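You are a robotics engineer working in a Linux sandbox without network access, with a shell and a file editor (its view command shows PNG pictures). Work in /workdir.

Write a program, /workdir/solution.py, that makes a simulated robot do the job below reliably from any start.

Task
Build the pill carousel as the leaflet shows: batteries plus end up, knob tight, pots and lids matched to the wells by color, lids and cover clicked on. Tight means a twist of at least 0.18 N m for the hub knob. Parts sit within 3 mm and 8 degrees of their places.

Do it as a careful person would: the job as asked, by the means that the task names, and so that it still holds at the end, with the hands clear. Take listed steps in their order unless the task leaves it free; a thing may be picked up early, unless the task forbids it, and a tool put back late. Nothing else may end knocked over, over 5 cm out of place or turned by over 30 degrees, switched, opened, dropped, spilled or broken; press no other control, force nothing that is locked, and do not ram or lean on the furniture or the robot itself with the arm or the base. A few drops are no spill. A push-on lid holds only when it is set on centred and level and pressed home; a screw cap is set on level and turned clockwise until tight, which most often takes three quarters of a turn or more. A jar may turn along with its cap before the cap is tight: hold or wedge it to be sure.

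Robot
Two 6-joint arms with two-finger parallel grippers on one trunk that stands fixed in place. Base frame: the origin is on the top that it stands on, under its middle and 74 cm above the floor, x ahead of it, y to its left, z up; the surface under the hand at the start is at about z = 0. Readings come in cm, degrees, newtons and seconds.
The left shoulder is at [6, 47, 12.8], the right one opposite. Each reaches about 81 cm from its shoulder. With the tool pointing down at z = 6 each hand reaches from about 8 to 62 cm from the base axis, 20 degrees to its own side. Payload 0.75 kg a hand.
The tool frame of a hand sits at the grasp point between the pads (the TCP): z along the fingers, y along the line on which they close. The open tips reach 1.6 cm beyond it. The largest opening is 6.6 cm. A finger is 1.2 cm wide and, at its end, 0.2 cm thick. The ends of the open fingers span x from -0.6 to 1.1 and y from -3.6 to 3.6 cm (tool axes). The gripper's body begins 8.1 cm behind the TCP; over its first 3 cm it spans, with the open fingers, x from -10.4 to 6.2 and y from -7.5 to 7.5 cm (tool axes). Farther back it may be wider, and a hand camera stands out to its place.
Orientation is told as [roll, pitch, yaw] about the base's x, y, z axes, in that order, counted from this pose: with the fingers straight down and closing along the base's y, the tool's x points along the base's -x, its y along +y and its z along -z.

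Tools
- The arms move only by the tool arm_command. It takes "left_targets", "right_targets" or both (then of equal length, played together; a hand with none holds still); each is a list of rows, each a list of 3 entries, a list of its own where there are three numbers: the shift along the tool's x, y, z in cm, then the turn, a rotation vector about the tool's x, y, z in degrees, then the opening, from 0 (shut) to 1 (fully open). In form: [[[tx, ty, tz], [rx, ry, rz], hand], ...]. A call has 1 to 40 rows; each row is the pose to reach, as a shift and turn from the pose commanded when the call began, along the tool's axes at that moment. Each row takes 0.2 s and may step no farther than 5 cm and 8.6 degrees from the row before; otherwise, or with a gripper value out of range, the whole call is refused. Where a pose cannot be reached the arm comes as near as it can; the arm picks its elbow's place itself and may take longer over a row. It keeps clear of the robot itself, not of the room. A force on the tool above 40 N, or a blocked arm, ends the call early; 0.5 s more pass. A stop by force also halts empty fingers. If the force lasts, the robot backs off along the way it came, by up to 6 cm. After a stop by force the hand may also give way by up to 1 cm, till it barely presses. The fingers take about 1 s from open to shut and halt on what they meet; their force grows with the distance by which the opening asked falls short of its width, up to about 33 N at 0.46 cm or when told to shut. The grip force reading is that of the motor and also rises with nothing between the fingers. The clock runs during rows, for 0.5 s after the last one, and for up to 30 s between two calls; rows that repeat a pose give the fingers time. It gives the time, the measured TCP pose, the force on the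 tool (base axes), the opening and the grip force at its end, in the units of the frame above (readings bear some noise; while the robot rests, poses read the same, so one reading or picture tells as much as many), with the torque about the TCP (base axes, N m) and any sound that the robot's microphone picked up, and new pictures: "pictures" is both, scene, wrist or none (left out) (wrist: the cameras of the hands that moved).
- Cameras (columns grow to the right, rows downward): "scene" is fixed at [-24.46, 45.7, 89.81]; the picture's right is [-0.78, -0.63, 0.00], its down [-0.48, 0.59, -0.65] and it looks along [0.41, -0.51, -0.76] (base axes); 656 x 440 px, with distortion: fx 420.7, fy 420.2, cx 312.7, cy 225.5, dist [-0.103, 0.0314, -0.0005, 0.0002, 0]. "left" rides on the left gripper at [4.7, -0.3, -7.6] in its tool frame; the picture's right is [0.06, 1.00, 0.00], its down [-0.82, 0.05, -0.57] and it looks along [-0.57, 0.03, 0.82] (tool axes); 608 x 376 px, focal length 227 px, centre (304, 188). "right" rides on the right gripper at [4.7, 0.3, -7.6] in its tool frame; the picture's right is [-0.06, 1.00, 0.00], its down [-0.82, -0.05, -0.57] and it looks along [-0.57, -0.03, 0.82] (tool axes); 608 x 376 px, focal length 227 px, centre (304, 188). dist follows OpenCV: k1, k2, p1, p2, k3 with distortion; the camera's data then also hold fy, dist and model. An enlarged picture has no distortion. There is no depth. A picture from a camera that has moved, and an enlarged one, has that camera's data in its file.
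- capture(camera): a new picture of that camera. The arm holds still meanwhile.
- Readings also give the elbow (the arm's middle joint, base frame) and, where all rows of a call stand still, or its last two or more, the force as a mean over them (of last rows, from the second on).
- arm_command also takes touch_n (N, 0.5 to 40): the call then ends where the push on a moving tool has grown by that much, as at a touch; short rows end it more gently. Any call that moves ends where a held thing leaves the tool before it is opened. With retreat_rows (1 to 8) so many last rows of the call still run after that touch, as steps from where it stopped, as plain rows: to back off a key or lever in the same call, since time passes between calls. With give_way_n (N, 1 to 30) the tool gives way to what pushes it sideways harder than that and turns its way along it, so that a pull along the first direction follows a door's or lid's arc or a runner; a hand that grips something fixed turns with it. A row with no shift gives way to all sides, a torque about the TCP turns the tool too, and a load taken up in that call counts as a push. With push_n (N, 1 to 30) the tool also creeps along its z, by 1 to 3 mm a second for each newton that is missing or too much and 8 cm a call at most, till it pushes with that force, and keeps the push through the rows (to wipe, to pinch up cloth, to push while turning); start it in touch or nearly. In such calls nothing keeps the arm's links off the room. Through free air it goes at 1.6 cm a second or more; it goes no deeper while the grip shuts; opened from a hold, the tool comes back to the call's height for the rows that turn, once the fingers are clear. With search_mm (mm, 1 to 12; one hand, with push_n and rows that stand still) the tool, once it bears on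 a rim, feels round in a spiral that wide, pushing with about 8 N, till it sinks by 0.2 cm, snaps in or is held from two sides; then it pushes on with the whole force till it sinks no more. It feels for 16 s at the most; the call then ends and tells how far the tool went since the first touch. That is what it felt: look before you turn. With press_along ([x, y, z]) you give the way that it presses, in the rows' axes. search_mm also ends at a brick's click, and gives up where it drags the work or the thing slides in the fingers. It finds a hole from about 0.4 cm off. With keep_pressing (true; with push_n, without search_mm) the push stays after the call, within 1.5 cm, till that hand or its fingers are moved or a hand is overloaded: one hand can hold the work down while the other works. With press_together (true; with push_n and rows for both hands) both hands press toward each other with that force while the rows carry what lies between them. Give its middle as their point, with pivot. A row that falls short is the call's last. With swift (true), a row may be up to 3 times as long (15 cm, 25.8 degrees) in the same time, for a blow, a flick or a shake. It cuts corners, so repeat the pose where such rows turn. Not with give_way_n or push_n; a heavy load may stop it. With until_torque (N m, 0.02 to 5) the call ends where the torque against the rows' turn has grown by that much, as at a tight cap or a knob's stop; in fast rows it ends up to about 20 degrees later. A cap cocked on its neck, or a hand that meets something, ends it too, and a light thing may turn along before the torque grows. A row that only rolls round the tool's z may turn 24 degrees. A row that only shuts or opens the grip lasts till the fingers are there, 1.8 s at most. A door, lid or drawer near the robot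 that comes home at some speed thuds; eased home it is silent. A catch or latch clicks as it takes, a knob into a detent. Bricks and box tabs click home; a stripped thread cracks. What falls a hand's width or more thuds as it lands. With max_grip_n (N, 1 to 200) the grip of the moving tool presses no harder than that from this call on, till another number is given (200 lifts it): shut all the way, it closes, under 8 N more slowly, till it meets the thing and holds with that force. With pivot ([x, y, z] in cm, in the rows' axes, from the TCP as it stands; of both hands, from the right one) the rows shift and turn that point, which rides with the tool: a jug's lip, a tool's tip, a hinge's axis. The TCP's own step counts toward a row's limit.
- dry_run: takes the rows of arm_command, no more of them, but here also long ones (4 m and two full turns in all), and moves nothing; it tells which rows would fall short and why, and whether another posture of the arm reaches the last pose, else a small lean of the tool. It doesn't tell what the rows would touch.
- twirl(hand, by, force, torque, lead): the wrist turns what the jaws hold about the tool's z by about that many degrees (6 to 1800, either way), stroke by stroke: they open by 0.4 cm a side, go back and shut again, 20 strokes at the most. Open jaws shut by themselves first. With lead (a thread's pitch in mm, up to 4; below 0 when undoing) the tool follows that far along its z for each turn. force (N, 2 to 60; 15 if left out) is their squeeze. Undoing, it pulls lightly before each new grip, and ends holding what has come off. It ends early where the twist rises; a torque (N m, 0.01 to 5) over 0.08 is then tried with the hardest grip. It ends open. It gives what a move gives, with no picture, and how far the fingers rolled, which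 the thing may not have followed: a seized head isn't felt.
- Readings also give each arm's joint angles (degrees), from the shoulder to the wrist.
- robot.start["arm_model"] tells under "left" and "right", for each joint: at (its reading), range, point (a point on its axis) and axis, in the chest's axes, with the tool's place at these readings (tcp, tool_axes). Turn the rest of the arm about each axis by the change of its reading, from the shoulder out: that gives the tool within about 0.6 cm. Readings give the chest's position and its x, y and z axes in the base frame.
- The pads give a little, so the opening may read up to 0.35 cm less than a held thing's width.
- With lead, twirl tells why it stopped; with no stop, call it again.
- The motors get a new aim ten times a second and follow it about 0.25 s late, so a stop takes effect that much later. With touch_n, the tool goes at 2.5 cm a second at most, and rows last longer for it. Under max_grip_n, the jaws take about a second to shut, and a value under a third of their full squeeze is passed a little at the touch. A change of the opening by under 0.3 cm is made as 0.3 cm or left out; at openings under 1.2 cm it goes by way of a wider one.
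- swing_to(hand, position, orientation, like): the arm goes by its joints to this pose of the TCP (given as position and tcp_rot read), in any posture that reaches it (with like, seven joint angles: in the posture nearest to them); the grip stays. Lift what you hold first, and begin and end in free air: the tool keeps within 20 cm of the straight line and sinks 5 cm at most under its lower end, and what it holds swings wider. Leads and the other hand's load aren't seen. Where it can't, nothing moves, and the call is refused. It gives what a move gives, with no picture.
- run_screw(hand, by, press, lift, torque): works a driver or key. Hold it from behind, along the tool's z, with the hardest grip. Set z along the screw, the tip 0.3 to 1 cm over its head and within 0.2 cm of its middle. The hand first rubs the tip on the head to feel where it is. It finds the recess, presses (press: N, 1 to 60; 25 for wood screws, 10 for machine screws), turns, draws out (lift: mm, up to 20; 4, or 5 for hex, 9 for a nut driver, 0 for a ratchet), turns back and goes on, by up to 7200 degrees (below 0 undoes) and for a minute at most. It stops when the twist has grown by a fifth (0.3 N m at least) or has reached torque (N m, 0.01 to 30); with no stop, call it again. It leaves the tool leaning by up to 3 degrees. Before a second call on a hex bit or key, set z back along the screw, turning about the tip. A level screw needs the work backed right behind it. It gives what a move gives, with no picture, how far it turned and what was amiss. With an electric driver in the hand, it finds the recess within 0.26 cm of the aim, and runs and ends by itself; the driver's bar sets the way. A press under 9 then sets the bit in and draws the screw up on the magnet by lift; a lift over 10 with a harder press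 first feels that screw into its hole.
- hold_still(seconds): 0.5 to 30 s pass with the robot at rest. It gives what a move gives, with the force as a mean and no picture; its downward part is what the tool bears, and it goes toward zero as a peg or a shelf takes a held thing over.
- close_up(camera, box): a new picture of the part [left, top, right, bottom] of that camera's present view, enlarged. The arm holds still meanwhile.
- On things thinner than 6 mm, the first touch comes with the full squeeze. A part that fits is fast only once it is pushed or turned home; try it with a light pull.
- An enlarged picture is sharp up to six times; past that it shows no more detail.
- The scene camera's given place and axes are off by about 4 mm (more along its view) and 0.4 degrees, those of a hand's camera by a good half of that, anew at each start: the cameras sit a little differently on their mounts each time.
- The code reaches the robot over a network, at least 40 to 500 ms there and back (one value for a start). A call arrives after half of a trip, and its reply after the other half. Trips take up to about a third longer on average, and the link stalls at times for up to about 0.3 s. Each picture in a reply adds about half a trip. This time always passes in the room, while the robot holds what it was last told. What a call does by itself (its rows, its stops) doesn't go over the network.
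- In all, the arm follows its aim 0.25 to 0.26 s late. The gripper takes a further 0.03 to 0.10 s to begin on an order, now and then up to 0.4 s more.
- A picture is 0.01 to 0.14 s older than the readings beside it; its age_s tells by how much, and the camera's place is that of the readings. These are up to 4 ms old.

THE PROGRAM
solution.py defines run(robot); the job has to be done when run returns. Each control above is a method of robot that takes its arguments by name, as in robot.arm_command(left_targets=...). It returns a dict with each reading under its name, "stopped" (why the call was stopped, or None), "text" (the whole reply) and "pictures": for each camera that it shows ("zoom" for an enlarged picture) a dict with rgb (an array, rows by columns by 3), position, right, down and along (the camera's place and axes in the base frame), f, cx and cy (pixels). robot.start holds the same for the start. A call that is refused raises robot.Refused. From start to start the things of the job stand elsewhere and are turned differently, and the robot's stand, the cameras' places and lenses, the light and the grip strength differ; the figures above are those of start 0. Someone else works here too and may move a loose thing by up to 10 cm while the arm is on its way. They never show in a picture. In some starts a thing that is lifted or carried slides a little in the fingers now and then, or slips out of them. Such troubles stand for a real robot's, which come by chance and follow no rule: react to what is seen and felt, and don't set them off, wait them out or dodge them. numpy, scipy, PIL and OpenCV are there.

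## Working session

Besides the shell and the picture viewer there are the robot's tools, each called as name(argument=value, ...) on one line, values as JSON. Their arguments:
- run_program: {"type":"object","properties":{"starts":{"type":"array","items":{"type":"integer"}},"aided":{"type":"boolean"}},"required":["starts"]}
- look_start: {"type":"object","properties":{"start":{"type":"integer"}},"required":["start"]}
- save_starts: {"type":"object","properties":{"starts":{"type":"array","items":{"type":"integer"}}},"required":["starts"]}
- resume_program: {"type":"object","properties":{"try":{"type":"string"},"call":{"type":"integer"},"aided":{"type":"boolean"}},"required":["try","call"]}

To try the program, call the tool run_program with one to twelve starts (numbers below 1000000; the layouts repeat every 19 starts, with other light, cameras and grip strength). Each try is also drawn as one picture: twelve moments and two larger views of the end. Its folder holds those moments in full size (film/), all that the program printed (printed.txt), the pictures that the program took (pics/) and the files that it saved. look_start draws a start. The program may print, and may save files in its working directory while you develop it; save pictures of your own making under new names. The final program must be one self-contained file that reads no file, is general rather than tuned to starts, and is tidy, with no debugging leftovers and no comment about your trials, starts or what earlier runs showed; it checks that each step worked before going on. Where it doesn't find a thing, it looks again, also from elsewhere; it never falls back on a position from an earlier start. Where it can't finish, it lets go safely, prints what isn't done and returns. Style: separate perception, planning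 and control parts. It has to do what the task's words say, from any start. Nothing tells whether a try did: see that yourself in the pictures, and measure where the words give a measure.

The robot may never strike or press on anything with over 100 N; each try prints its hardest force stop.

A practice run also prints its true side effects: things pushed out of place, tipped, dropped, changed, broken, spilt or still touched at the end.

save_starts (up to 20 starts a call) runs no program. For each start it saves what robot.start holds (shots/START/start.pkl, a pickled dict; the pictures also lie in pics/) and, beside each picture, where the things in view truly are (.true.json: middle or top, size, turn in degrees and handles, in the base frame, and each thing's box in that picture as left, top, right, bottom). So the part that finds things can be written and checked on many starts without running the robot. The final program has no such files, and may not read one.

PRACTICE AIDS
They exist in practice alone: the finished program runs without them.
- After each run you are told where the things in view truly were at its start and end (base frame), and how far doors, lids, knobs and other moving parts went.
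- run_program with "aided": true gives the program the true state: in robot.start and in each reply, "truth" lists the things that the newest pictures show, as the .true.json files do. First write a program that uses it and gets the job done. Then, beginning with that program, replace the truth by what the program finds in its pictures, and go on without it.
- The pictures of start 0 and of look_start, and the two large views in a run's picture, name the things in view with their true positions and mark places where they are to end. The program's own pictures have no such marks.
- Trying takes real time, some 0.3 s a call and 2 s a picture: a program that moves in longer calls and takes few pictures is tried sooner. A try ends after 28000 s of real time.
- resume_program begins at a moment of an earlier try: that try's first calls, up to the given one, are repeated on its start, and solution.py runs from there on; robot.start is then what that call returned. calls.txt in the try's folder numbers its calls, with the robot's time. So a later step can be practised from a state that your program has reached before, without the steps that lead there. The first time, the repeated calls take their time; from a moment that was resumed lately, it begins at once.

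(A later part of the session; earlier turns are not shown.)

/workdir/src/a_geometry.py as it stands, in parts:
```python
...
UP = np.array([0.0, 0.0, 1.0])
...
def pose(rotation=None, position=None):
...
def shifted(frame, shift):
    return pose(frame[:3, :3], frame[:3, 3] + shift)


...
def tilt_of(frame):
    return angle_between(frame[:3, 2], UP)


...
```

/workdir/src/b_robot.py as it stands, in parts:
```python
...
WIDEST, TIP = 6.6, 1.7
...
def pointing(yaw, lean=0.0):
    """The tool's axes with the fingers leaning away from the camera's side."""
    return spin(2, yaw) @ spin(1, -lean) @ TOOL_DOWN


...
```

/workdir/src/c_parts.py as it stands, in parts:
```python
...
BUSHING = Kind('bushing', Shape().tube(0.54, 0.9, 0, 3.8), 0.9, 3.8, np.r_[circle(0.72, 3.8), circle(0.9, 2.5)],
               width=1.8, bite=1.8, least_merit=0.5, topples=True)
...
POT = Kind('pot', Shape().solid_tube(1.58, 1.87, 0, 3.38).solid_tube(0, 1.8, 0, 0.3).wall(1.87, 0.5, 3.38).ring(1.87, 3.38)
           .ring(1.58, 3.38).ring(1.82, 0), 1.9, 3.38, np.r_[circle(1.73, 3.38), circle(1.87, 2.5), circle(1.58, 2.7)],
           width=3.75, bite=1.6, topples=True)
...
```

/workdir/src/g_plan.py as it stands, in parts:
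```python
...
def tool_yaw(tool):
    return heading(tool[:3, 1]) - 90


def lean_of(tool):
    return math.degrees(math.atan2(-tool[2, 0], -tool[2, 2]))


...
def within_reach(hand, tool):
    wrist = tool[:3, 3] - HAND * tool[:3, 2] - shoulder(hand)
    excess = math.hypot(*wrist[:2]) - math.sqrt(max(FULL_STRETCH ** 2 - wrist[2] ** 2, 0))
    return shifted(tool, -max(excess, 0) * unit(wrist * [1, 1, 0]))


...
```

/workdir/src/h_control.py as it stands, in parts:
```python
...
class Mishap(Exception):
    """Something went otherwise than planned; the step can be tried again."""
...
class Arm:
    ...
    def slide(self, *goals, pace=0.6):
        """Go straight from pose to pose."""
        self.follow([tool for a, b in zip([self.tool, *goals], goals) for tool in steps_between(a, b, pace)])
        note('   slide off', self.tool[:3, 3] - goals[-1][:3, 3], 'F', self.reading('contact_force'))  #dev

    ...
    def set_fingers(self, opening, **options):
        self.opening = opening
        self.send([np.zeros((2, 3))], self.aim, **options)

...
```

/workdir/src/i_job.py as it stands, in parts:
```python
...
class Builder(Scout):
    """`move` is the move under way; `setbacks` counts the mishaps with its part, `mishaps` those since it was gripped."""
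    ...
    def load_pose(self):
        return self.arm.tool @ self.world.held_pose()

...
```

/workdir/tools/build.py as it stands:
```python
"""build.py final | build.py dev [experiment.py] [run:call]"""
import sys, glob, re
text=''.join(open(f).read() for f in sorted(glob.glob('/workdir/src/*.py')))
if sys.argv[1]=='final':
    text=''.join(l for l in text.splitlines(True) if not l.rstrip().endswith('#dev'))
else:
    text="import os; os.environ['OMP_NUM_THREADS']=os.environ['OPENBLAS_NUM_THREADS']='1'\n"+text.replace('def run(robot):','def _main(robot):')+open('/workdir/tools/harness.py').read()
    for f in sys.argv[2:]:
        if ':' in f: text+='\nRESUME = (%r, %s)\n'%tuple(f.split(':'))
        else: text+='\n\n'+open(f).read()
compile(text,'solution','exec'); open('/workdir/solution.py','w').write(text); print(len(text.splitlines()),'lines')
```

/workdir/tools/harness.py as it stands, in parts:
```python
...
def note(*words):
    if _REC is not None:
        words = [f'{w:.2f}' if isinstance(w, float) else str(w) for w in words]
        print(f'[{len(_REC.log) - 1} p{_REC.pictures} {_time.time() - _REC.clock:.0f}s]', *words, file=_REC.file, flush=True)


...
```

```bash
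cd /workdir; cat > exp/topple.py <<'E'
_plain_pick = Builder.pick
_done = set()


def _pick(self, part):
    _plain_pick(self, part)
    if part not in _done and (part.kind is BUSHING or part.colour in ('green', 'red') and part.kind is POT or part is self.world.batteries[1]):
        _done.add(part)
        arm = self.arm
        arm.slide(shifted(arm.tool, 2.5 * UP))
        tool = arm.tool
        arm.slide(within_reach(arm.hand, pose(pointing(tool_yaw(tool), lean_of(tool) + (40 if lean_of(tool) < 15 else 25)), tool[:3, 3])))
        note('INJECT', part, self.load_pose[:3, 3], tilt_of(self.load_pose))
        arm.set_fingers(min(part.kind.width + 2, WIDEST))
        arm.slide(within_reach(arm.hand, shifted(arm.tool, 3 * UP)))
        arm.set_fingers(0)
        raise Mishap('injected drop')


Builder.pick = _pick
E
sleep 30; cat /tmp/mc1.txt; pgrep -f mc.py; python tools/build.py dev exp/topple.py
```

```text
232 0
2283 lines
```

run_program(starts=[19,22,27,30])

```text
start 19: the program ran to its end; ended at 688 s after 327 calls; force stops 0; side effects: none; picture: runs/033_start19/film.png
truly, at the start (base frame, cm): carousel base middle [24.3, 0.3, 3.5], turned -89.0 degrees; battery middle [7.4, 32.0, 2.5], turned -8.0 degrees; battery middle [18.6, 44.8, 2.5], turned 54.0 degrees; pill pot middle [4.7, -12.6, 1.7], turned -177.0 degrees; pill pot middle [24.3, -51.5, 1.7], turned 61.0 degrees; pill pot middle [25.1, -35.3, 1.7], turned -51.0 degrees; pill pot middle [16.4, -35.0, 1.7], turned 18.0 degrees; pill pot middle [26.8, -29.0, 1.7], turned -95.0 degrees; pill pot middle [9.3, -21.4, 1.7], turned -71.0 degrees; pill pot middle [19.8, -17.4, 1.7], turned -73.0 degrees; brass bushing middle [6.8, -3.4, 1.9], turned 101.0 degrees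; day wheel middle [32.5, 27.1, 1.8], turned -80.0 degrees; pill pot lid middle [35.2, -50.2, 0.6], turned -17.0 degrees; pill pot lid middle [47.2, -27.7, 0.6], turned -124.0 degrees; pill pot lid middle [30.8, -18.9, 0.6], turned -98.0 degrees; pill pot lid middle [33.9, -35.7, 0.6], turned -82.0 degrees
truly, at the end (base frame, cm): carousel base middle [24.3, 0.3, 3.5], turned -89.0 degrees; pill pot middle [4.7, -12.6, 1.7], turned -177.0 degrees; pill pot middle [24.3, -51.5, 1.7], turned 61.0 degrees; pill pot middle [25.1, -35.3, 1.7], turned -51.0 degrees; pill pot middle [16.4, -35.0, 1.7], turned 18.0 degrees; pill pot middle [26.8, -29.0, 1.7], turned -95.0 degrees; pill pot middle [9.3, -21.4, 1.7], turned -71.0 degrees; pill pot middle [19.8, -17.4, 1.7], turned -73.0 degrees; brass bushing middle [12.2, -6.1, 1.9], turned -97.0 degrees; day wheel middle [32.5, 27.1, 1.8], turned -80.0 degrees; pill pot lid middle [35.2, -50.2, 0.6], turned -17.0 degrees; pill pot lid middle [47.2, -27.7, 0.6], turned -124.0 degrees; pill pot lid middle [30.8, -18.9, 0.6], turned -98.0 degrees; pill pot lid middle [33.9, -35.7, 0.6], turned -82.0 degrees; pill pot lid middle [37.6, -18.4, 0.6], turned 7.0 degrees; pill pot lid middle [46.3, -38.9, 0.6], turned 160.0 degrees
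Stopped: the bushing could not be fitted. Not fitted: bushing, wheel, knob, green pot, yellow pot, orange pot, red pot, pink pot, purple pot, blue pot, green lid, yellow lid, orange lid, red lid, pink lid, purple lid, blue lid.

start 22: the program ran to its end; ended at 1484 s after 752 calls; force stops 0; side effects: none; picture: runs/033_start22/film.png
truly, at the start (base frame, cm): carousel base middle [35.6, 5.4, 3.5], turned -91.0 degrees; battery middle [19.2, 13.0, 2.5], turned 78.0 degrees; battery middle [21.8, 22.9, 2.5], turned -3.0 degrees; pill pot middle [10.3, -2.4, 1.7], turned -177.0 degrees; pill pot middle [28.9, -42.4, 1.7], turned 83.0 degrees; pill pot middle [23.6, -24.1, 1.7], turned -61.0 degrees; pill pot middle [30.3, -21.7, 1.7], turned -63.0 degrees; pill pot middle [21.5, -12.7, 1.7], turned -45.0 degrees; pill pot middle [28.6, -14.2, 1.7], turned 52.0 degrees; brass bushing middle [44.0, 50.3, 1.9], turned 170.0 degrees; day wheel middle [41.0, 33.5, 1.8], turned -65.0 degrees; pill pot lid middle [44.6, -43.2, 0.6], turned 154.0 degrees; pill pot lid middle [51.4, -23.5, 0.6], turned 93.0 degrees; pill pot lid middle [36.6, -13.1, 0.6], turned -110.0 degrees; pill pot lid middle [35.6, -31.0, 0.6], turned -61.0 degrees; pill pot lid middle [44.9, -13.3, 0.6], turned 57.0 degrees
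truly, at the end (base frame, cm): carousel base middle [35.5, 5.5, 3.5], turned -91.0 degrees; pill pot middle [30.7, 8.8, 4.5], turned 131.0 degrees; pill pot middle [38.8, 14.8, 4.5], turned -32.0 degrees; pill pot middle [43.0, 11.1, 4.5], turned 107.0 degrees; pill pot middle [42.7, 5.7, 4.5], turned -37.0 degrees; pill pot middle [38.2, 2.3, 4.5], turned -17.0 degrees; pill pot middle [32.9, 3.7, 4.5], turned 62.0 degrees; day wheel middle [37.1, 8.6, 4.2], turned -92.0 degrees; pill pot lid middle [30.7, 8.8, 5.9], turned -148.0 degrees; pill pot lid middle [33.3, 13.8, 5.9], turned -180.0 degrees; pill pot lid middle [38.8, 14.8, 5.9], turned -67.0 degrees; pill pot lid middle [43.0, 11.1, 5.9], turned -5.0 degrees; pill pot lid middle [42.7, 5.7, 5.9], turned 82.0 degrees; pill pot lid middle [38.2, 2.3, 5.9], turned 107.0 degrees; pill pot lid middle [32.9, 3.7, 5.9], turned 27.0 degrees; battery cover middle [36.9, -5.0, 5.7], turned 89.0 degrees
The carousel is built.

start 27: the program ran to its end; ended at 656 s after 390 calls; force stops 0; side effects: none; picture: runs/033_start27/film.png
truly, at the start (base frame, cm): carousel base middle [32.5, -14.1, 3.5], turned -90.0 degrees; battery middle [30.5, 38.4, 2.5], turned 121.0 degrees; battery middle [13.0, 31.0, 2.5], turned 100.0 degrees; pill pot middle [9.0, -21.4, 1.7], turned -177.0 degrees; pill pot middle [18.6, -54.8, 1.7], turned -15.0 degrees; pill pot middle [29.8, -52.4, 1.7], turned -113.0 degrees; pill pot middle [12.2, -34.1, 1.7], turned -179.0 degrees; pill pot middle [23.4, -45.0, 1.7], turned -114.0 degrees; pill pot middle [22.6, -36.0, 1.7], turned -88.0 degrees; pill pot middle [30.8, -32.7, 1.7], turned -167.0 degrees; brass bushing middle [22.8, 5.5, 1.9], turned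 -119.0 degrees; day wheel middle [39.6, 14.9, 1.8], turned -62.0 degrees; pill pot lid middle [47.8, -58.2, 0.6], turned -95.0 degrees; pill pot lid middle [47.7, -41.1, 0.6], turned -105.0 degrees; pill pot lid middle [38.0, -32.5, 0.6], turned -102.0 degrees; pill pot lid middle [38.6, -49.9, 0.6], turned -81.0 degrees
truly, at the end (base frame, cm): carousel base middle [32.5, -14.1, 3.5], turned -90.0 degrees; battery middle [32.0, -24.5, 4.9], turned 31.0 degrees; battery middle [24.6, 19.8, 1.3], turned -144.0 degrees; pill pot middle [9.0, -21.4, 1.7], turned -177.0 degrees; pill pot middle [18.6, -54.8, 1.7], turned -15.0 degrees; pill pot middle [29.8, -52.4, 1.7], turned -113.0 degrees; pill pot middle [12.2, -34.1, 1.7], turned -179.0 degrees; pill pot middle [23.4, -45.0, 1.7], turned -114.0 degrees; pill pot middle [22.6, -36.0, 1.7], turned -88.0 degrees; pill pot middle [30.8, -32.7, 1.7], turned -167.0 degrees; brass bushing middle [22.8, 5.5, 1.9], turned -119.0 degrees; day wheel middle [39.6, 14.9, 1.8], turned -62.0 degrees; pill pot lid middle [47.8, -58.2, 0.6], turned -95.0 degrees; pill pot lid middle [47.7, -41.1, 0.6], turned -105.0 degrees; pill pot lid middle [38.0, -32.5, 0.6], turned -102.0 degrees; pill pot lid middle [38.6, -49.9, 0.6], turned -81.0 degrees
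Stopped: the battery could not be fitted. Not fitted: battery, cover, bushing, wheel, knob, green pot, yellow pot, orange pot, red pot, pink pot, purple pot, blue pot, green lid, yellow lid, orange lid, red lid, pink lid, purple lid, blue lid.

start 30: the program ran to its end; ended at 1597 s after 790 calls; force stops 0; side effects: none; picture: runs/033_start30/film.png
truly, at the start (base frame, cm): carousel base middle [31.4, 7.8, 3.5], turned -79.0 degrees; battery middle [24.0, 59.2, 2.5], turned -108.0 degrees; battery middle [21.3, 30.9, 2.5], turned 89.0 degrees; pill pot middle [23.7, -12.5, 1.7], turned 113.0 degrees; pill pot middle [17.1, -33.2, 1.7], turned -1.0 degrees; pill pot middle [26.9, -30.7, 1.7], turned -75.0 degrees; pill pot middle [7.0, -20.3, 1.7], turned -60.0 degrees; pill pot middle [29.8, -24.4, 1.7], turned -99.0 degrees; pill pot middle [15.2, -23.6, 1.7], turned -29.0 degrees; pill pot middle [31.2, -13.0, 1.7], turned 162.0 degrees; brass bushing middle [34.3, 28.0, 1.9], turned 62.0 degrees; day wheel middle [49.4, 41.1, 1.8], turned -177.0 degrees; pill pot lid middle [35.0, -36.2, 0.6], turned 85.0 degrees; pill pot lid middle [55.6, -20.5, 0.6], turned -105.0 degrees; pill pot lid middle [38.5, -29.4, 0.6], turned -79.0 degrees; pill pot lid middle [47.9, -16.0, 0.6], turned 3.0 degrees
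truly, at the end (base frame, cm): carousel base middle [31.1, 8.6, 3.5], turned -77.0 degrees; battery middle [33.0, -1.8, 4.9], turned 71.0 degrees; pill pot middle [25.6, 10.6, 4.5], turned 124.0 degrees; pill pot middle [26.9, 16.0, 4.5], turned 71.0 degrees; pill pot middle [31.8, 18.4, 4.5], turned -32.0 degrees; pill pot middle [36.9, 16.0, 4.5], turned -108.0 degrees; pill pot middle [38.1, 10.6, 4.5], turned -87.0 degrees; pill pot middle [34.7, 6.3, 4.5], turned -62.0 degrees; pill pot middle [29.1, 6.1, 4.5], turned -170.0 degrees; brass bushing middle [31.8, 12.0, 4.3], turned 45.0 degrees; day wheel middle [31.9, 12.0, 4.2], turned -77.0 degrees; pill pot lid middle [25.6, 10.6, 5.9], turned 144.0 degrees; pill pot lid middle [26.9, 16.0, 5.9], turned -62.0 degrees; pill pot lid middle [31.8, 18.4, 5.9], turned 14.0 degrees; pill pot lid middle [36.9, 16.0, 5.9], turned -6.0 degrees; pill pot lid middle [38.1, 10.6, 5.9], turned 15.0 degrees
The carousel is built.
```

```bash
cd /workdir && cat /tmp/mc1.txt; for s in 19 22 27 30; do echo == $s; grep -h "INJECT\|MISHAP\|found\|SEARCH\|INSPECT\|MOVE\|MOUNT" runs/033_start$s/notes.txt | awk '/INJECT/{f=1} /MOUNT/{print} f' | grep -v "injected\| lid " | sed 's/ p[0-9]* [0-9]*s//; s/sup .*//; s/cost.*lean/L/; s/twist.*stop//; s/  */ /g' | tr '\n' ';' | cut -c1-2600; echo; done
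```

```text
232 0
== 19
[51] MOUNT right [ 0.03 0.13 -0.01 0.2 0.02 0.04] [0.14 0.15 0.2 0.06 0.06 0.16];[59] MOUNT left [ 0.1 0.03 0.01 0.08 -0.11 -0.05] [0.11 0.13 0.2 0.05 0.05 0.1 ];[95] INJECT battery [21.73 44.14 3.1 ] 39.99;[101] SEARCH battery [21.64 44.17];[105] found battery [ 22.01 45.29 166.07] ;[105] MOVE battery left L -20.00 [46. 44.87];[117] MOVE battery left L -38.00 [49. 44.88];[130] MOVE battery left L -20.00 [52. 44.89];[143] MOVE battery left L -20.00 [52. 44.89];[155] MOVE battery left L 52.00 [49.5 45. ];[166] MISHAP the fingers missed the battery ;[168] SEARCH battery [51.77 44.93];[172] found battery [48.42 45.04 1.02] ;[172] MOVE battery left L 60.00 [48. 45.];[185] MOVE battery left L -0.00 [13.5 -6. ];[198] MOVE battery right L -0.00 None;[223] MOVE cover left L -0.00 [13.5 -9. ];[237] MOVE cover right L -0.00 None;[265] MOVE bushing right L 28.00 None;[274] INJECT bushing [ 6.54 -2.1 2.78] 24.53;[280] SEARCH bushing [ 6.68 -2.09];[284] found bushing [ 6.61 -2.67 -58.68] ;[284] MOVE bushing right L 60.00 [12. -6.];[291] MISHAP the right arm fell short heard: snap;[293] MOVE bushing right L 60.58 [12. -6.];[294] MISHAP the right arm fell short heard: snap;[296] MOVE bushing right L 60.58 [12. -6.];[297] MISHAP the right arm fell short heard: snap;[299] MISHAP the right arm fell short heard: snap;[301] MOVE bushing right L 60.58 [12. -6.];[302] MISHAP the right arm fell short heard: snap;[304] MOVE bushing right L 60.58 [12. -6.];[310] MOVE bushing left L -0.00 None;[311] MISHAP the right arm fell short heard: snap;[312] MOVE bushing left L -0.00 None;[313] MISHAP the right arm fell short heard: snap;[314] MOVE bushing left L -0.00 None;[315] MISHAP the right arm fell short heard: snap;[316] MOVE bushing left L -0.00 None;[317] MISHAP the right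 arm fell short heard: snap;[318] MOVE bushing left L -0.00 None;[319] MISHAP the right arm fell short heard: snap;[320] MOVE bushing left L -0.00 None;[321] MISHAP the right arm fell short heard: snap;

== 22
[51] MOUNT right [ 0. -0.06 0.01 -0.11 -0.1 0.03] [0.17 0.18 0.2 0.08 0.09 0.16];[59] MOUNT left [ 0.01 0.01 -0. -0.03 -0.07 -0.05] [0.11 0.13 0.2 0.06 0.05 0.1 ];[86] INJECT battery [20.84 14.57 2.89] 25.13;[92] SEARCH battery [20.89 14.66];[97] found battery [20.7 14.68 -0.13] ;[97] MOVE battery right L 20.00 None;[118] MOVE cover left L 28.00 None;[146] MOVE bushing left L -0.00 None;[155] INJECT bushing [47.92 50.01 3.31] 40.57;[161] SEARCH bushing [47.78 49.9 ];[165] found bushing [43.11 49.56 4.08] ;[165] MOVE bushing left L 60.00 [33. 45.];[177] MOVE bushing left L -0.00 None;[195] MOVE wheel left L -0.00 None;[215] MOVE knob left L -0.00 None;[284] MOVE green pot right L -0.00 [18. 0.];[294] MISHAP the right arm fell short ;[296] MOVE green pot right L -0.33 [ 12. -25.5];[303] MOVE green pot right L -0.00 [18. 0.];[315] MOVE green pot left L -0.00 None;[334] MOVE yellow pot right L -0.00 [18. 0.];[348] MOVE yellow pot left L -0.00 None;[367] MOVE orange pot right L -0.00 [18. 0.];[382] MOVE orange pot left L -0.00 None;[400] MOVE red pot left L -0.00 None;[409] INJECT red pot [12.39 -4.54 3.61] 40.24;[415] SEARCH red pot [12.37 -4.55];[420] found red pot [13.32 -6.29 -0.03] ;[420] MOVE red pot left L -0.00 None;[439] MOVE pink pot right L 10.00 None;[459] MOVE purple pot left L 20.00 None;[478] MOVE blue pot right L 28.00 None;[751] INSPECT [] [-0.04 0. -1.84];

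== 27
[51] MOUNT right [-0.14 -0.2 0.01 0.09 -0.06 0.03] [0.13 0.14 0.2 0.06 0.06 0.13];[59] MOUNT left [-0.04 -0.05 0. -0.02 0.02 0.08] [0.11 0.13 0.2 0.05 0.05 0.12];[100] INJECT battery [15.53 28.13 3.56] 40.24;[106] SEARCH battery [15.71 28.2 ];[110] found battery [ 15.04 29.24 116.27] ;[110] MOVE battery left L -38.00 [17.66 24.79];[122] MOVE battery left L -38.00 [19.16 21.78];[135] MOVE battery left L -30.00 [20.71 20.31];[148] MOVE battery left L -30.00 [22.25 18.83];[160] MOVE battery left L -38.00 [25.37 17.41];[173] MOVE battery left L -30.00 [26.95 17.46];[186] MOVE battery left L -38.00 [26.95 17.46];[198] MOVE battery left L -38.00 [26.95 17.46];[211] MOVE battery left L -38.00 [26.95 17.46];[224] MOVE battery left L -38.00 [26.95 17.46];[236] MOVE battery left L -38.00 [26.95 17.46];[249] MOVE battery left L -38.00 [26.95 17.46];[262] MOVE battery left L -38.00 [26.95 17.46];[274] MOVE battery left L -38.00 [26.95 17.46];[287] MOVE battery left L -38.00 [26.95 17.46];[300] MOVE battery left L -38.00 [26.95 17.46];[312] MOVE battery left L -38.00 [26.95 17.46];[325] MOVE battery left L -38.00 [26.95 17.46];[338] MOVE battery left L -38.00 [26.95 17.46];[350] MOVE battery left L -38.00 [26.95 17.46];[363] MOVE battery left L -38.00 [26.95 17.46];[376] MOVE battery left L -38.00 [26.95 17.46];

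== 30
[51] MOUNT right [-0.08 -0.11 -0. -0.12 -0.02 0.04] [0.17 0.18 0.2 0.08 0.09 0.16];[59] MOUNT left [-0.07 0. -0.01 -0.12 0.09 0.06] [0.11 0.13 0.2 0.05 0.05 0.12];[145] INJECT bushing [36.7 26.79 3.33] 40.09;[151] SEARCH bushing [36.65 26.72];[157] found bushing [ 35.89 27.28 151.84] ;[157] MOVE bushing left L -45.00 [36. 27.];[164] MISHAP the left arm fell short heard: snap;[166] MOVE bushing left L -44.96 [36. 27.];[173] MOVE bushing left L -0.00 None;[190] MOVE wheel left L -0.00 None;[213] MOVE knob left L -0.00 None;[285] MOVE green pot right L -0.00 [16.5 -1.5];[295] INJECT green pot [ 6.82 -17.93 3.27] 40.40;[301] SEARCH green pot [ 6.57 -17.86];[305] found green pot [ 5.91 -15.26 -0.08] ;[305] MOVE green pot left L 20.00 None;[322] MOVE yellow pot right L -0.00 [16.5 -1.5];[336] MOVE yellow pot left L -0.00 None;[356] MOVE orange pot right L -0.00 [16.5 -1.5];[370] MOVE orange pot left L -0.00 None;[392] MOVE red pot right L 20.00 None;[403] MISHAP the right arm fell short ;[405] MOVE red pot right L 19.83 None;[420] MOVE pink pot right L 10.00 None;[437] MOVE purple pot right L -0.00 [16.5 -1.5];[450] MOVE purple pot left L -0.00 None;[458] MISHAP the fingers missed the purple pot ;[460] SEARCH purple pot [16.68 -1.32];[464] found purple pot [9.88 3.55 0.04] ;[464] MOVE purple pot left L -0.00 None;[483] MOVE blue pot right L -0.00 [16.5 -1.5];[496] MOVE blue pot left L -0.00 None;[789] INSPECT [] [0.03 0.04 0.86];
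```

```bash
cd /workdir && ls && wc -l src/*.py && cat src/g_plan.py
```

```text
bak
exp
pics
runs
shots
solution.py
src
start0
tools
view
   206 src/a_geometry.py
   119 src/b_robot.py
   128 src/c_parts.py
   279 src/d_fit.py
   102 src/e_belief.py
   258 src/f_sight.py
   288 src/g_plan.py
   207 src/h_control.py
   583 src/i_job.py
  2170 total


# ======================================================================================
# Planning: which hand takes a part, how it is turned, and which way it goes.
# ======================================================================================

PRECISE_STRETCH, FULL_STRETCH = 58.6, 59.8
LEANS, ODD_LEANS, STEEP_LEANS = (0, 10, 20, 28, -10), (36, -20, -30), (36, 45, 53, 60, -30, -38)
RELAY_COST = 3.0
PLAY = (0.9, 0.6, 0.35)


@dataclass(frozen=True)
class Way:
    """How a part is held: by which hand, at what lean, and how far beside and above the usual place."""
    hand: str
    lean: float = 0.0
    beside: float = 0.0
    above: float = 0.0

    @property
    def cost(self):
        return abs(self.lean) / 10 + (self.lean < 0) + abs(self.beside) / 3 + 2 * self.above


@dataclass
class Grasp:
    """One end of a move: the tool's pose, and how far each finger stands off the part while open."""
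    cost: float = math.inf
    tool: np.ndarray = None
    play: float = 0.0


@dataclass
class Move:
    """`stop` is a resting pose on the way to the seat, or None if the move ends there."""
    hand: str = ''
    take: Grasp = None
    leave: Grasp = None
    stop: np.ndarray = None
    cost: float = math.inf


def bearing(hand, frame):
    return heading(frame[:3, 3] - shoulder(hand))


def tool_yaw(tool):
    return heading(tool[:3, 1]) - 90


def lean_of(tool):
    return math.degrees(math.atan2(-tool[2, 0], -tool[2, 2]))


def twist_of(hand, tool):
    return wrap(tool_yaw(tool) - bearing(hand, tool))


def around(hand, radius, angle, z, lean=0.0):
    """A tool pose that points away from the shoulder; positive angles are on the arm's outer side."""
    angle *= SIDES[hand]
    return pose(pointing(angle, lean), [*(shoulder(hand)[:2] + radius * spin(2, angle)[:2, 0]), z])


def within_reach(hand, tool):
    wrist = tool[:3, 3] - HAND * tool[:3, 2] - shoulder(hand)
    excess = math.hypot(*wrist[:2]) - math.sqrt(max(FULL_STRETCH ** 2 - wrist[2] ** 2, 0))
    return shifted(tool, -max(excess, 0) * unit(wrist * [1, 1, 0]))


def grip_pose(kind, point, yaw, way):
    """The tool's pose with the fingertips' pads at this point."""
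    axes = pointing(yaw, way.lean)
    pads = [0 if kind is KNOB else 0.2, 0, TIP - 0.15 - 0.5 * math.sin(math.radians(abs(way.lean)))]
    return pose(axes, point + spin(2, yaw) @ [way.beside, 0, way.above] - axes @ pads)


def grip_point(kind, frame):
    if is_lying(frame):
        return carry(frame, [0, 0, 0.62 * kind.height]) + max(1.15 - kind.radius, 0) * UP
    return carry(frame, [0, 0, kind.height - kind.bite + 0.15])


def cheapest(options):
    return min(options, key=lambda option: option.cost)


def outline(kind):
    """Points on a part's outside."""
    if kind is COVER:
        return np.array(list(itertools.product((-2.36, 0, 2.36), np.linspace(-4.36, 4.36, 5), (0, 4.47))))
    top = WELL_RIM if kind is WHEEL else kind.height
    return np.r_[circle(kind.radius, 0, count=int(8 + 4 * kind.radius)), circle(kind.radius, top, count=12), [[0, 0, 0]]]


class Planner:
    """`failed` holds the grasps that have been tried in vain since the last one that worked."""

    def __init__(self, world):
        self.world, self.failed = world, []

    def obstacles(self, near, within, but=()):
        return [(FIXTURES, UPRIGHT), *self.world.solids(near, within, but)]

    @staticmethod
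    def room(points, obstacles):
        """How far each point is from the table and the obstacles."""
        room = points[:, 2].copy()
        for shape, frame in obstacles:
            room = np.minimum(room, shape.distances(carry(inverse(frame), points)))
        return room

    def grasp_at(self, hand, kind, tool, obstacles):
        """What it costs to bring the hand down to this pose and to open or shut it there."""
        raised = shifted(tool, 3 * UP)
        joints = joints_for(hand, tool)
        if stretch(hand, raised) > PRECISE_STRETCH or (np.abs(joints - JOINT_RANGE.mean(1)) > np.ptp(JOINT_RANGE, axis=1) / 2 - 8).any():
            return Grasp()
        cramp = max(18 - np.linalg.norm((tool[:3, 3] - HAND * tool[:3, 2] - shoulder(hand))[:2]), 0)
        strain = max(stretch(hand, raised) - 54, 0) ** 2 / 20 + cramp ** 2 / 20 + abs(twist_of(hand, tool)) / 150
        strain += 6 * sum(distance(tool, other) < 1 and angle_apart(tool, other) < 12 for other in self.failed)
        best = Grasp()
        for play in PLAY:
            points, needs = hand_points(min(kind.width + 2 * play, WIDEST))
            low = carry(tool, points)
            spare = self.room(np.r_[low, low + 6 * UP], obstacles) - np.tile(needs, 2)
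            spare[:len(low)] += (low[:, 2] < 0.6) * 0.3
            berth = self.berth(hand, tool, points)
            cost = strain + PLAY[0] - play + 4 * max(0.5 - spare.min(), 0) + 4 * max(1.2 - berth, 0)
            if spare.min() > 0 and berth > -0.7 and cost < best.cost:
                best = Grasp(cost, tool, play)
            if (spare.min() > 0.5 and berth > 1.2) or spare.min() < -0.8:
                break
        return best

    def berth(self, hand, tool, points):
        """How far these points of a hand stay from the space about the arm's foot that the robot refuses to enter."""
        if distance(tool, pose(None, shoulder(hand))) > 28:
            return math.inf
        return KEEP_OUT.distances(carry(tool_at(hand, self.world.belief.read_joints(hand, tool)), points)).min()

    def grasps(self, part, frame, way):
        """The grasps of a part at this pose, by their yaw relative to it."""
        obstacles = self.obstacles(frame[:3, 3], 16, [part])
        yaws = (0, 180) if is_lying(frame) else (90, 270) if part.kind is COVER else range(0, 360, 15)
        point = grip_point(part.kind, frame)
        return [self.grasp_at(way.hand, part.kind, grip_pose(part.kind, point, yaw_of(frame) + yaw, way), obstacles) for yaw in yaws]

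    def release(self, hand, part, held, goal):
        """The cheapest way to leave a part, held as it is, at its goal."""
        obstacles = self.obstacles(goal[:3, 3], 16, [part])
        step = 360 if part.kind is WHEEL or is_lying(goal) else part.kind.period or 15
        return cheapest(self.grasp_at(hand, part.kind, spun(goal, yaw) @ inverse(held), obstacles) for yaw in np.arange(0, 360, step))

    @staticmethod
    def pair(kind, way, takes, leaves):
        """The cheapest move from these grasps at its two ends; the wheel must be held the same way at both."""
        pairs = zip(takes, leaves) if kind is WHEEL else [(cheapest(takes), cheapest(leaves))]
        return cheapest(Move(way.hand, take, leave, None, take.cost + leave.cost + way.cost) for take, leave in pairs)

    def aside(self, hand, part, held, attitude, take=Grasp(0.0)):
        """The cheapest move that leaves a part, held so, on the free table; if it lies, then with its foot outward."""
        best = Move()
        for spot in self.free_spots(part, hand, count=12):
            rest = (spun(spot, 90) if is_lying(attitude) else spot) @ attitude
            leave = self.release(hand, part, held, rest)
            best = cheapest([best, Move(hand, take, leave, rest, take.cost + leave.cost + RELAY_COST * is_lying(rest))])
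            if leave.cost < 1:
                break
        return best

    def onward(self, hand, part, held, goal, regrip):
        """The move for a part that is in the hand already: to its goal if that can be, else to where it can be gripped anew."""
        askew = part.kind is KNOB and (angle_between(held[:3, 2], -UP) > 4 or abs(held[0, 3]) > 0.5)
        leave = Grasp() if regrip or askew else self.release(hand, part, held, goal)
        if leave.cost < math.inf and angle_between(leave.tool[:3, 2], -UP) < 35 and lean_of(leave.tool) > -15:
            return Move(hand, Grasp(0.0), leave, None, leave.cost)
        return cheapest(self.aside(hand, part, held, attitude) for attitude in part.kind.attitudes)

    def righting(self, part):
        """The next move that gets a lying part on its foot; it may first have to be laid where the hand has room to lean."""
        start = self.world.pose_of(part)
        for attitude, leans in ((UPRIGHT, STEEP_LEANS), (part.kind.lying, {*LEANS, *ODD_LEANS, *STEEP_LEANS})):
            takes = sorted(((take.cost, hand, take) for hand in SIDES for lean in leans
                            for take in self.grasps(part, start, Way(hand, lean)) if take.cost < math.inf), key=lambda option: option[0])
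            best = cheapest([Move(), *(self.aside(hand, part, inverse(take.tool) @ start, attitude, take) for _, hand, take in takes[:6])])
            if best.cost < math.inf:
                break
        return best

    def move(self, part, goal):
        """The next move that brings a part toward its goal, by way of a free spot if that is better."""
        kind, start = part.kind, self.world.pose_of(part)
        if is_lying(start):
            return self.righting(part)
        direct = [Way(hand, lean) for hand in SIDES for lean in ((0,) if kind is KNOB else LEANS)]
        makeshift = itertools.product(SIDES, LEANS + ODD_LEANS, *(((0, -2.8, 2.8), (0, 0.9)) if kind is COVER else ()))
        takes = {way: self.grasps(part, start, way) for way in itertools.starmap(Way, makeshift)}
        leaves = {way: self.grasps(part, goal, way) for way in direct}
        best = cheapest(self.pair(kind, way, takes[way], leaves[way]) for way in direct)
        first, second = (min(ends, key=lambda way: cheapest(ends[way]).cost + way.cost) for ends in (takes, leaves))
        least = cheapest(takes[first]).cost + first.cost + cheapest(leaves[second]).cost + second.cost
        for spot in self.free_spots(part, first.hand, second.hand) if least + RELAY_COST < best.cost else ():
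            move = self.pair(kind, first, takes[first], self.grasps(part, spot, first))
            onward = self.pair(kind, second, self.grasps(part, spot, second), leaves[second])
            if move.cost + onward.cost + RELAY_COST < best.cost:
                best = Move(move.hand, move.take, move.leave, spot, move.cost + onward.cost + RELAY_COST)
        return best

    def handle(self, lids):
        """The easiest move that takes hold of one of these lids, and that lid."""
        options = []
        for way, lid in itertools.product((Way(hand, lean) for hand in SIDES for lean in (0, 20)), lids):
            take = cheapest(self.grasps(lid, self.world.pose_of(lid), way))
            options.append((Move(way.hand, take, take, None, take.cost + way.cost), lid))
        return min(options, key=lambda option: option[0].cost)

    def free_spots(self, part, *hands, count=6):
        """Resting poses on the free table that these hands reach with ease, the best first."""
        grid = np.array([(x, y, 0) for x in np.arange(6, 50, 1.5) for y in np.arange(-45, 46, 1.5)])
        room = self.world.room_at(grid, [part]) - part.kind.radius
        spans = np.array([np.linalg.norm(grid[:, :2] - shoulder(hand)[:2], axis=1) for hand in hands])
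        high = self.room(grid + 9 * UP, self.obstacles(grid.mean(0), 70, [part]))
        merit = (np.minimum(room, 4) + 0.3 * np.minimum(high, 8) - 0.5 * np.maximum(spans - 49, 0).sum(0) - 0.3 * np.maximum(22 - spans, 0).sum(0)
                 - 0.02 * np.linalg.norm(grid - self.world.pose_of(part)[:3, 3], axis=1))
        spots = []
        for k in np.argsort(-merit):
            if room[k] > 1.2 and len(spots) < count and all(np.linalg.norm(grid[k] - spot[:3, 3]) > 4 for spot in spots):
                spots.append(standing(*grid[k], 0.5 * (bearing(hands[0], pose(None, grid[k])) + bearing(hands[-1], pose(None, grid[k]))) + 90))
        return spots

    @staticmethod
    def viewpoints(middle):
        """Hands and their poses for looking at a place from two sides, and then at the table around it, the nearest first."""
        grid = sorted((np.array(place, float) for place in itertools.product((10, 26, 42, 58), range(-63, 64, 18))),
                      key=lambda place: np.linalg.norm(place - middle))
        for place, twist in [(middle, 0), (middle, 70), (middle, -70)] + [(place, 0) for place in grid]:
            hand = 'left' if place[1] > 0 else 'right'
            away = place - shoulder(hand)[:2]
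            if np.linalg.norm(away) > 8:
                yaw, reach = heading(away) + twist, np.linalg.norm(away)
                axes = pointing(yaw, np.clip(1.5 * (reach - 50), 0, 18) * (twist == 0))
                spot = shoulder(hand)[:2] + unit(away) * np.clip(reach - 4 * (twist == 0), 17, 48)
                yield hand, pose(axes, [*spot, 17])

    def route(self, hand, start, goal, gap, load=None):
        """Tool poses from start to goal that keep the hand, and the points of its load, clear of everything."""
        points, needs = hand_points(gap)
        if load is not None:
            points, needs = np.r_[points, load], np.r_[needs, np.full(len(load), 0.1)]
        obstacles = [(KEEP_OUT, UPRIGHT), *self.obstacles((start[:3, 3] + goal[:3, 3]) / 2, distance(start, goal) / 2 + 30)]
        best = (-math.inf, None)
        for lift, bow in itertools.product((0, 2, 4, 6, 8, 11, 14, 18, 22), (0, None, 0.25, -0.25)):
            path = self.arch(hand, start, goal, min(start[2, 3], goal[2, 3]) + lift, bow)
            spare = (self.room(np.vstack([carry(tool, points) for tool in path]), obstacles).reshape(len(path), -1) - needs).min(1)
            gone = np.r_[0, np.cumsum(np.linalg.norm(np.diff([tool[:3, 3] for tool in path], axis=0), axis=1))]
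            wanted = np.minimum(1.6, np.minimum(spare[0] + 0.15 * gone, spare[-1] + 0.15 * (gone[-1] - gone)))
            cramped = max(0, 15 - min(distance(tool, pose(None, shoulder(hand))) for tool in path[len(path) // 3:-len(path) // 3]))
            merit = (spare - wanted).min() - 0.1 * cramped
            if merit > best[0] + 0.05:
                best = (merit, path)
            if merit > -0.1:
                break
        if best[0] < -0.1: note('   tight route', best[0])  #dev
        return best[1]

    @staticmethod
    def arch(hand, start, goal, height, bow):
        """A path that rises to a height, crosses and comes down; it bulges by `bow` times its length, or curves about the shoulder."""
        ends, foot = np.array([start[:3, 3], goal[:3, 3]]), shoulder(hand) * [1, 1, 0]
        radii = np.linalg.norm(ends[:, :2] - foot[:2], axis=1)
        bearings, twists = [bearing(hand, tool) for tool in (start, goal)], [twist_of(hand, tool) for tool in (start, goal)]
        leans = [turn_vector(spin(2, -tool_yaw(tool)) @ tool[:3, :3] @ TOOL_DOWN) for tool in (start, goal)]
        span = max(distance(start, goal), abs(twists[1] - twists[0]) / 5, np.linalg.norm(leans[1] - leans[0]) / 4, 1.0)
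        path = []
        for t in np.linspace(0, 1, int(span / 1.5) + 2):
            straight = ends[0] + t * (ends[1] - ends[0])
            curved = foot + np.interp(t, (0, 1), radii) * spin(2, np.interp(t, (0, 1), bearings))[:, 0]
            place = curved if bow is None else straight + bow * math.sin(math.pi * t) * np.cross(UP, ends[1] - ends[0])
            yaw = heading(place - foot) + np.interp(t, (0, 1), twists)
            axes = spin(2, yaw) @ turn(leans[0] + t * (leans[1] - leans[0])) @ TOOL_DOWN
            path.append(pose(axes, [*place[:2], max(height, min(ends[:, 2]) if height > min(ends[:, 2]) else straight[2])]))
        for k, tool in enumerate(path):
            along = span * k / (len(path) - 1)
            tool[2, 3] = max(tool[2, 3], start[2, 3] - 0.7 * along, goal[2, 3] - 0.7 * (span - along))
        path = [start, *steps_between(start, path[0], 1.5), *path[1:], *steps_between(path[-1], goal, 1.5)]
        return [start, *(within_reach(hand, tool) for tool in path[1:-1]), goal]
```

```bash
cd /workdir && cat src/h_control.py
```

```text
# ======================================================================================
# Control: moving an arm with soft, sticky joints to where it is truly wanted.
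# ======================================================================================

STIFFNESS = np.radians([43, 265, 227, 37, 37, 22])
SHOULDER_JOINT, WRIST_JOINTS = 1, [3, 4]


class Mishap(Exception):
    """Something went otherwise than planned; the step can be tried again."""


class Link:
    """The line to the robot; it keeps the latest readings and the sounds heard."""

    def __init__(self, robot):
        self.robot, self.readings, self.sounds = robot, robot.start, ''

    def call(self, name, **arguments):
        try:
            reply = getattr(self.robot, name)(**arguments)
        except self.robot.Refused as refusal:
            raise Mishap(f'refused: {refusal}') from refusal
        if 'left_position' in reply:
            self.readings = reply
        self.sounds += ''.join(re.findall(r'heard:.*', reply['text']))
        return reply

    def heard_click(self):
        return bool(re.search('snap|click', self.sounds))


class Arm:
    """`aim` is the commanded pose, `read` the one that the motors tell and `tool` the true one.

    A joint rests anywhere in a band about its aim plus its sag. To turn it, the aim leads by the band's half
    width; to keep it still, the aim goes to the band's middle. Rows only tell changes of the aim, so their
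    small errors add up: `drift` counts the calls since the aim was last set outright.
    """

    def __init__(self, link, belief, hand):
        self.link, self.belief, self.hand = link, belief, hand
        self.aim, self.drift, self.opening, self.bias = self.read, math.inf, WIDEST, np.zeros(6)

    def reading(self, name):
        return self.link.readings[f'{self.hand}_{name}']

    @property
    def read(self):
        return pose(Rotation.from_euler('xyz', self.reading('tcp_rot'), degrees=True).as_matrix() @ TOOL_DOWN,
                    self.reading('position'))

    @property
    def joints(self):
        return joints_for(self.hand, self.read)

    @property
    def tool(self):
        return self.belief.true_tool(self.hand, self.read)

    @property
    def gap(self):
        return self.reading('finger_gap')

    def still(self, joints):
        """The aim at which the joints rest at these angles."""
        return joints - 0.46 * gravity_load(self.hand, joints) - self.bias

    def band(self, joints):
        return 0.22 + 0.245 * np.abs(gravity_load(self.hand, joints))

    def take_charge(self):
        """In free air, tell the arm outright to be where it is, so that its aim is known."""
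        aim = tool_at(self.hand, self.still(self.joints))
        self.link.call('swing_to', hand=self.hand, position=aim[:3, 3].tolist(), like=self.reading('joint angles'),
                       orientation=Rotation.from_matrix(aim[:3, :3] @ TOOL_DOWN).as_euler('xyz', degrees=True).tolist())
        self.aim, self.drift = aim, 0

    def targets(self, rows):
        return {f'{self.hand}_targets': [[shift.tolist(), vector.tolist(), min(self.opening / WIDEST, 1.0)] for shift, vector in rows]}

    def reaches(self, tool):
        """Whether the robot would let the hand go straight to this pose."""
        move = inverse(self.aim) @ tool_at(self.hand, self.still(self.belief.read_joints(self.hand, tool)))
        return 'fall short' not in self.link.call('dry_run', **self.targets([(move[:3, 3], turn_vector(move[:3, :3]))]))['text']

    def send(self, rows, end, **options):
        """One call with these shifts and turns, which leave the aim at the pose `end`."""
        reply = self.link.call('arm_command', **self.targets(rows), **options)
        if reply['stopped'] or 'out of reach' in reply['text']:
            self.aim, self.drift = tool_at(self.hand, self.still(self.joints)), math.inf
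            raise Mishap(reply['stopped'] or f'the {self.hand} arm fell short')
        self.aim, self.drift = end, self.drift + 1

    def play(self, aims, **options):
        """Send aims that are given as joint angles."""
        poses = []
        for joints in aims:
            poses += steps_between(poses[-1] if poses else self.aim, tool_at(self.hand, joints), 4.8, 8.4)
        while poses:
            rows = [(move[:3, 3], turn_vector(move[:3, :3])) for move in inverse(self.aim) @ np.array(poses[:40])]
            rows = list(itertools.takewhile(lambda row: np.linalg.norm(row[1]) < 165, rows))
            self.send(rows, poses[len(rows) - 1], **options)
            poses = poses[len(rows):]

    def lead(self, path, **options):
        """Bring the joints through these angles and keep them at the last ones."""
        path = np.array([self.joints, *path])
        ahead, behind = (np.clip(np.arange(1, len(path)) + k, 0, len(path) - 1) for k in (1, -3))
        ways = np.clip((path[ahead] - path[behind]) / 0.15, -1, 1)
        aims = [self.still(joints) + way * self.band(joints) for joints, way in zip(path[1:], ways)]
        self.play([*aims, aims[-1], aims[-1], self.still(path[-1])], **options)
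        return self.joints - path[-1]

    def follow(self, tools, **options):
        return self.lead([self.belief.read_joints(self.hand, tool) for tool in tools], **options)

    def slide(self, *goals, pace=0.6):
        """Go straight from pose to pose."""
        self.follow([tool for a, b in zip([self.tool, *goals], goals) for tool in steps_between(a, b, pace)])
        note('   slide off', self.tool[:3, 3] - goals[-1][:3, 3], 'F', self.reading('contact_force'))  #dev

    def travel(self, path, pace):
        """Follow a path through free air at up to `pace` cm a row, starting and ending gently."""
        lengths = [max(np.linalg.norm(b[:3, 3] - a[:3, 3]), pace * angle_apart(a, b) / 7.5, 1e-6) for a, b in zip(path, path[1:])]
        marks, tools, gone = np.r_[0, np.cumsum(lengths)], [], 0.0
        while gone < marks[-1]:
            gone = min(marks[-1], gone + min(pace, 0.8 + 0.5 * gone, 0.5 + 0.35 * (marks[-1] - gone)))
            k = min(np.searchsorted(marks, gone, side='right'), len(path) - 1)
            tools.append(between(path[k - 1], path[k], (gone - marks[k - 1]) / lengths[k - 1]))
        miss = self.follow(tools)
        note('   travel', self.hand, 'miss', miss, 'bias', self.bias)  #dev
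        if self.drift < math.inf:
            self.bias += 0.15 * np.clip(miss, -0.5, 0.5) * [0, 1, 1, 0, 1, 0]
        if self.drift > 10:
            with contextlib.suppress(Mishap):
                self.take_charge()

    def point_at(self, joints, point):
        """Where a point of the tool truly is when the motors tell these angles."""
        return carry(tool_at(self.hand, joints + self.belief.joint_error(self.hand, joints)), point)

    def dipped(self, joints, point, z):
        """The angles after the shoulder alone has brought a point of the tool to this height."""
        joints = joints.copy()
        for _ in range(2):
            now = self.point_at(joints, point)
            joints[SHOULDER_JOINT] += math.degrees((now[2] - z) / np.linalg.norm((now - shoulder(self.hand))[:2]))
        return joints

    def dip(self, point, z):
        """Raise or lower a point of the tool by the shoulder alone, which hardly lets it stray sideways."""
        start, goal = self.joints, self.dipped(self.joints, point, z)
        lead = np.sign(goal - start) * self.band(goal)
        aims = np.tile(joints_for(self.hand, self.aim), (7, 1))
        moving = [self.still(start + share * (goal - start)) + lead for share in (0, 0.35, 0.7, 1, 1, 1)]
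        aims[:, SHOULDER_JOINT] = np.array([*moving, self.still(goal)])[:, SHOULDER_JOINT]
        self.play(aims)
        note('   dip', 'moved', self.joints - goal)  #dev

    def line_up(self, point, target, tolerance, tries=6):
        """Turn the wrist until a dip would bring a point of the tool to the target; tells how far off it stays."""
        for attempt in range(tries + 1):
            joints = self.joints
            there = self.dipped(joints, point, target[2])
            miss = (self.point_at(there, point) - target)[:2]
            note('   line up', attempt, miss)  #dev
            if np.linalg.norm(miss) < tolerance * (1 + 0.12 * attempt) or attempt == tries:
                return float(np.linalg.norm(miss))
            reach = np.array([self.point_at(self.dipped(there + step, point, target[2]), point) - self.point_at(there, point)
                              for step in np.eye(6)[WRIST_JOINTS]])[:, :2].T
            change = np.zeros(6)
            change[WRIST_JOINTS] = -np.linalg.solve(reach, miss)
            change[WRIST_JOINTS] *= np.abs(change[WRIST_JOINTS]) * np.linalg.norm(reach, axis=0) > 0.5 * tolerance
            self.shake(joints + change, np.sign(change))

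    def shake(self, joints, ways):
        """Rock the chosen joints about these angles, ever less, so that they stick in the band's middle."""
        middle = np.where(ways, self.still(joints), joints_for(self.hand, self.aim))
        self.play([middle + ways * swing for swing in (0.9, -0.9, 0.8, -0.7, 0.6, -0.5, 0.4, -0.3, 0)])

    def press(self, point, force):
        """Bear straight down on what a point of the tool rests on."""
        joints = self.joints
        sink = np.array([self.point_at(joints - step / 2, point)[2] - self.point_at(joints + step / 2, point)[2] for step in np.eye(6)])
        bend = force * np.degrees(sink) / 100 / STIFFNESS
        start, goal = joints_for(self.hand, self.aim), self.still(joints) + bend + np.clip(bend / 0.3, -1, 1) * self.band(joints)
        self.play([start + share * (goal - start) for share in (0.35, 0.7, 1, 1)])
        note('   press', force, 'z', self.point_at(self.joints, point), 'F', self.reading('contact_force'), self.link.sounds)  #dev

    def lower_until_touch(self):
        with contextlib.suppress(Mishap):
            self.follow(steps_between(self.tool, shifted(self.tool, (TIP - self.tool[2, 3]) * UP), 0.5), touch_n=12)

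    def relax(self):
        self.play([self.still(self.joints)] * 2)

    def set_fingers(self, opening, **options):
        self.opening = opening
        self.send([np.zeros((2, 3))], self.aim, **options)

    def roll(self, angle, pace, **options):
        """Turn the hand about its own axis, clockwise as seen from behind it."""
        vectors = np.outer(np.linspace(0, angle, math.ceil(abs(angle) / pace) + 1)[1:], UP)
        self.send([(np.zeros(3), vector) for vector in vectors], self.aim @ pose(turn(vectors[-1])), **options)
```

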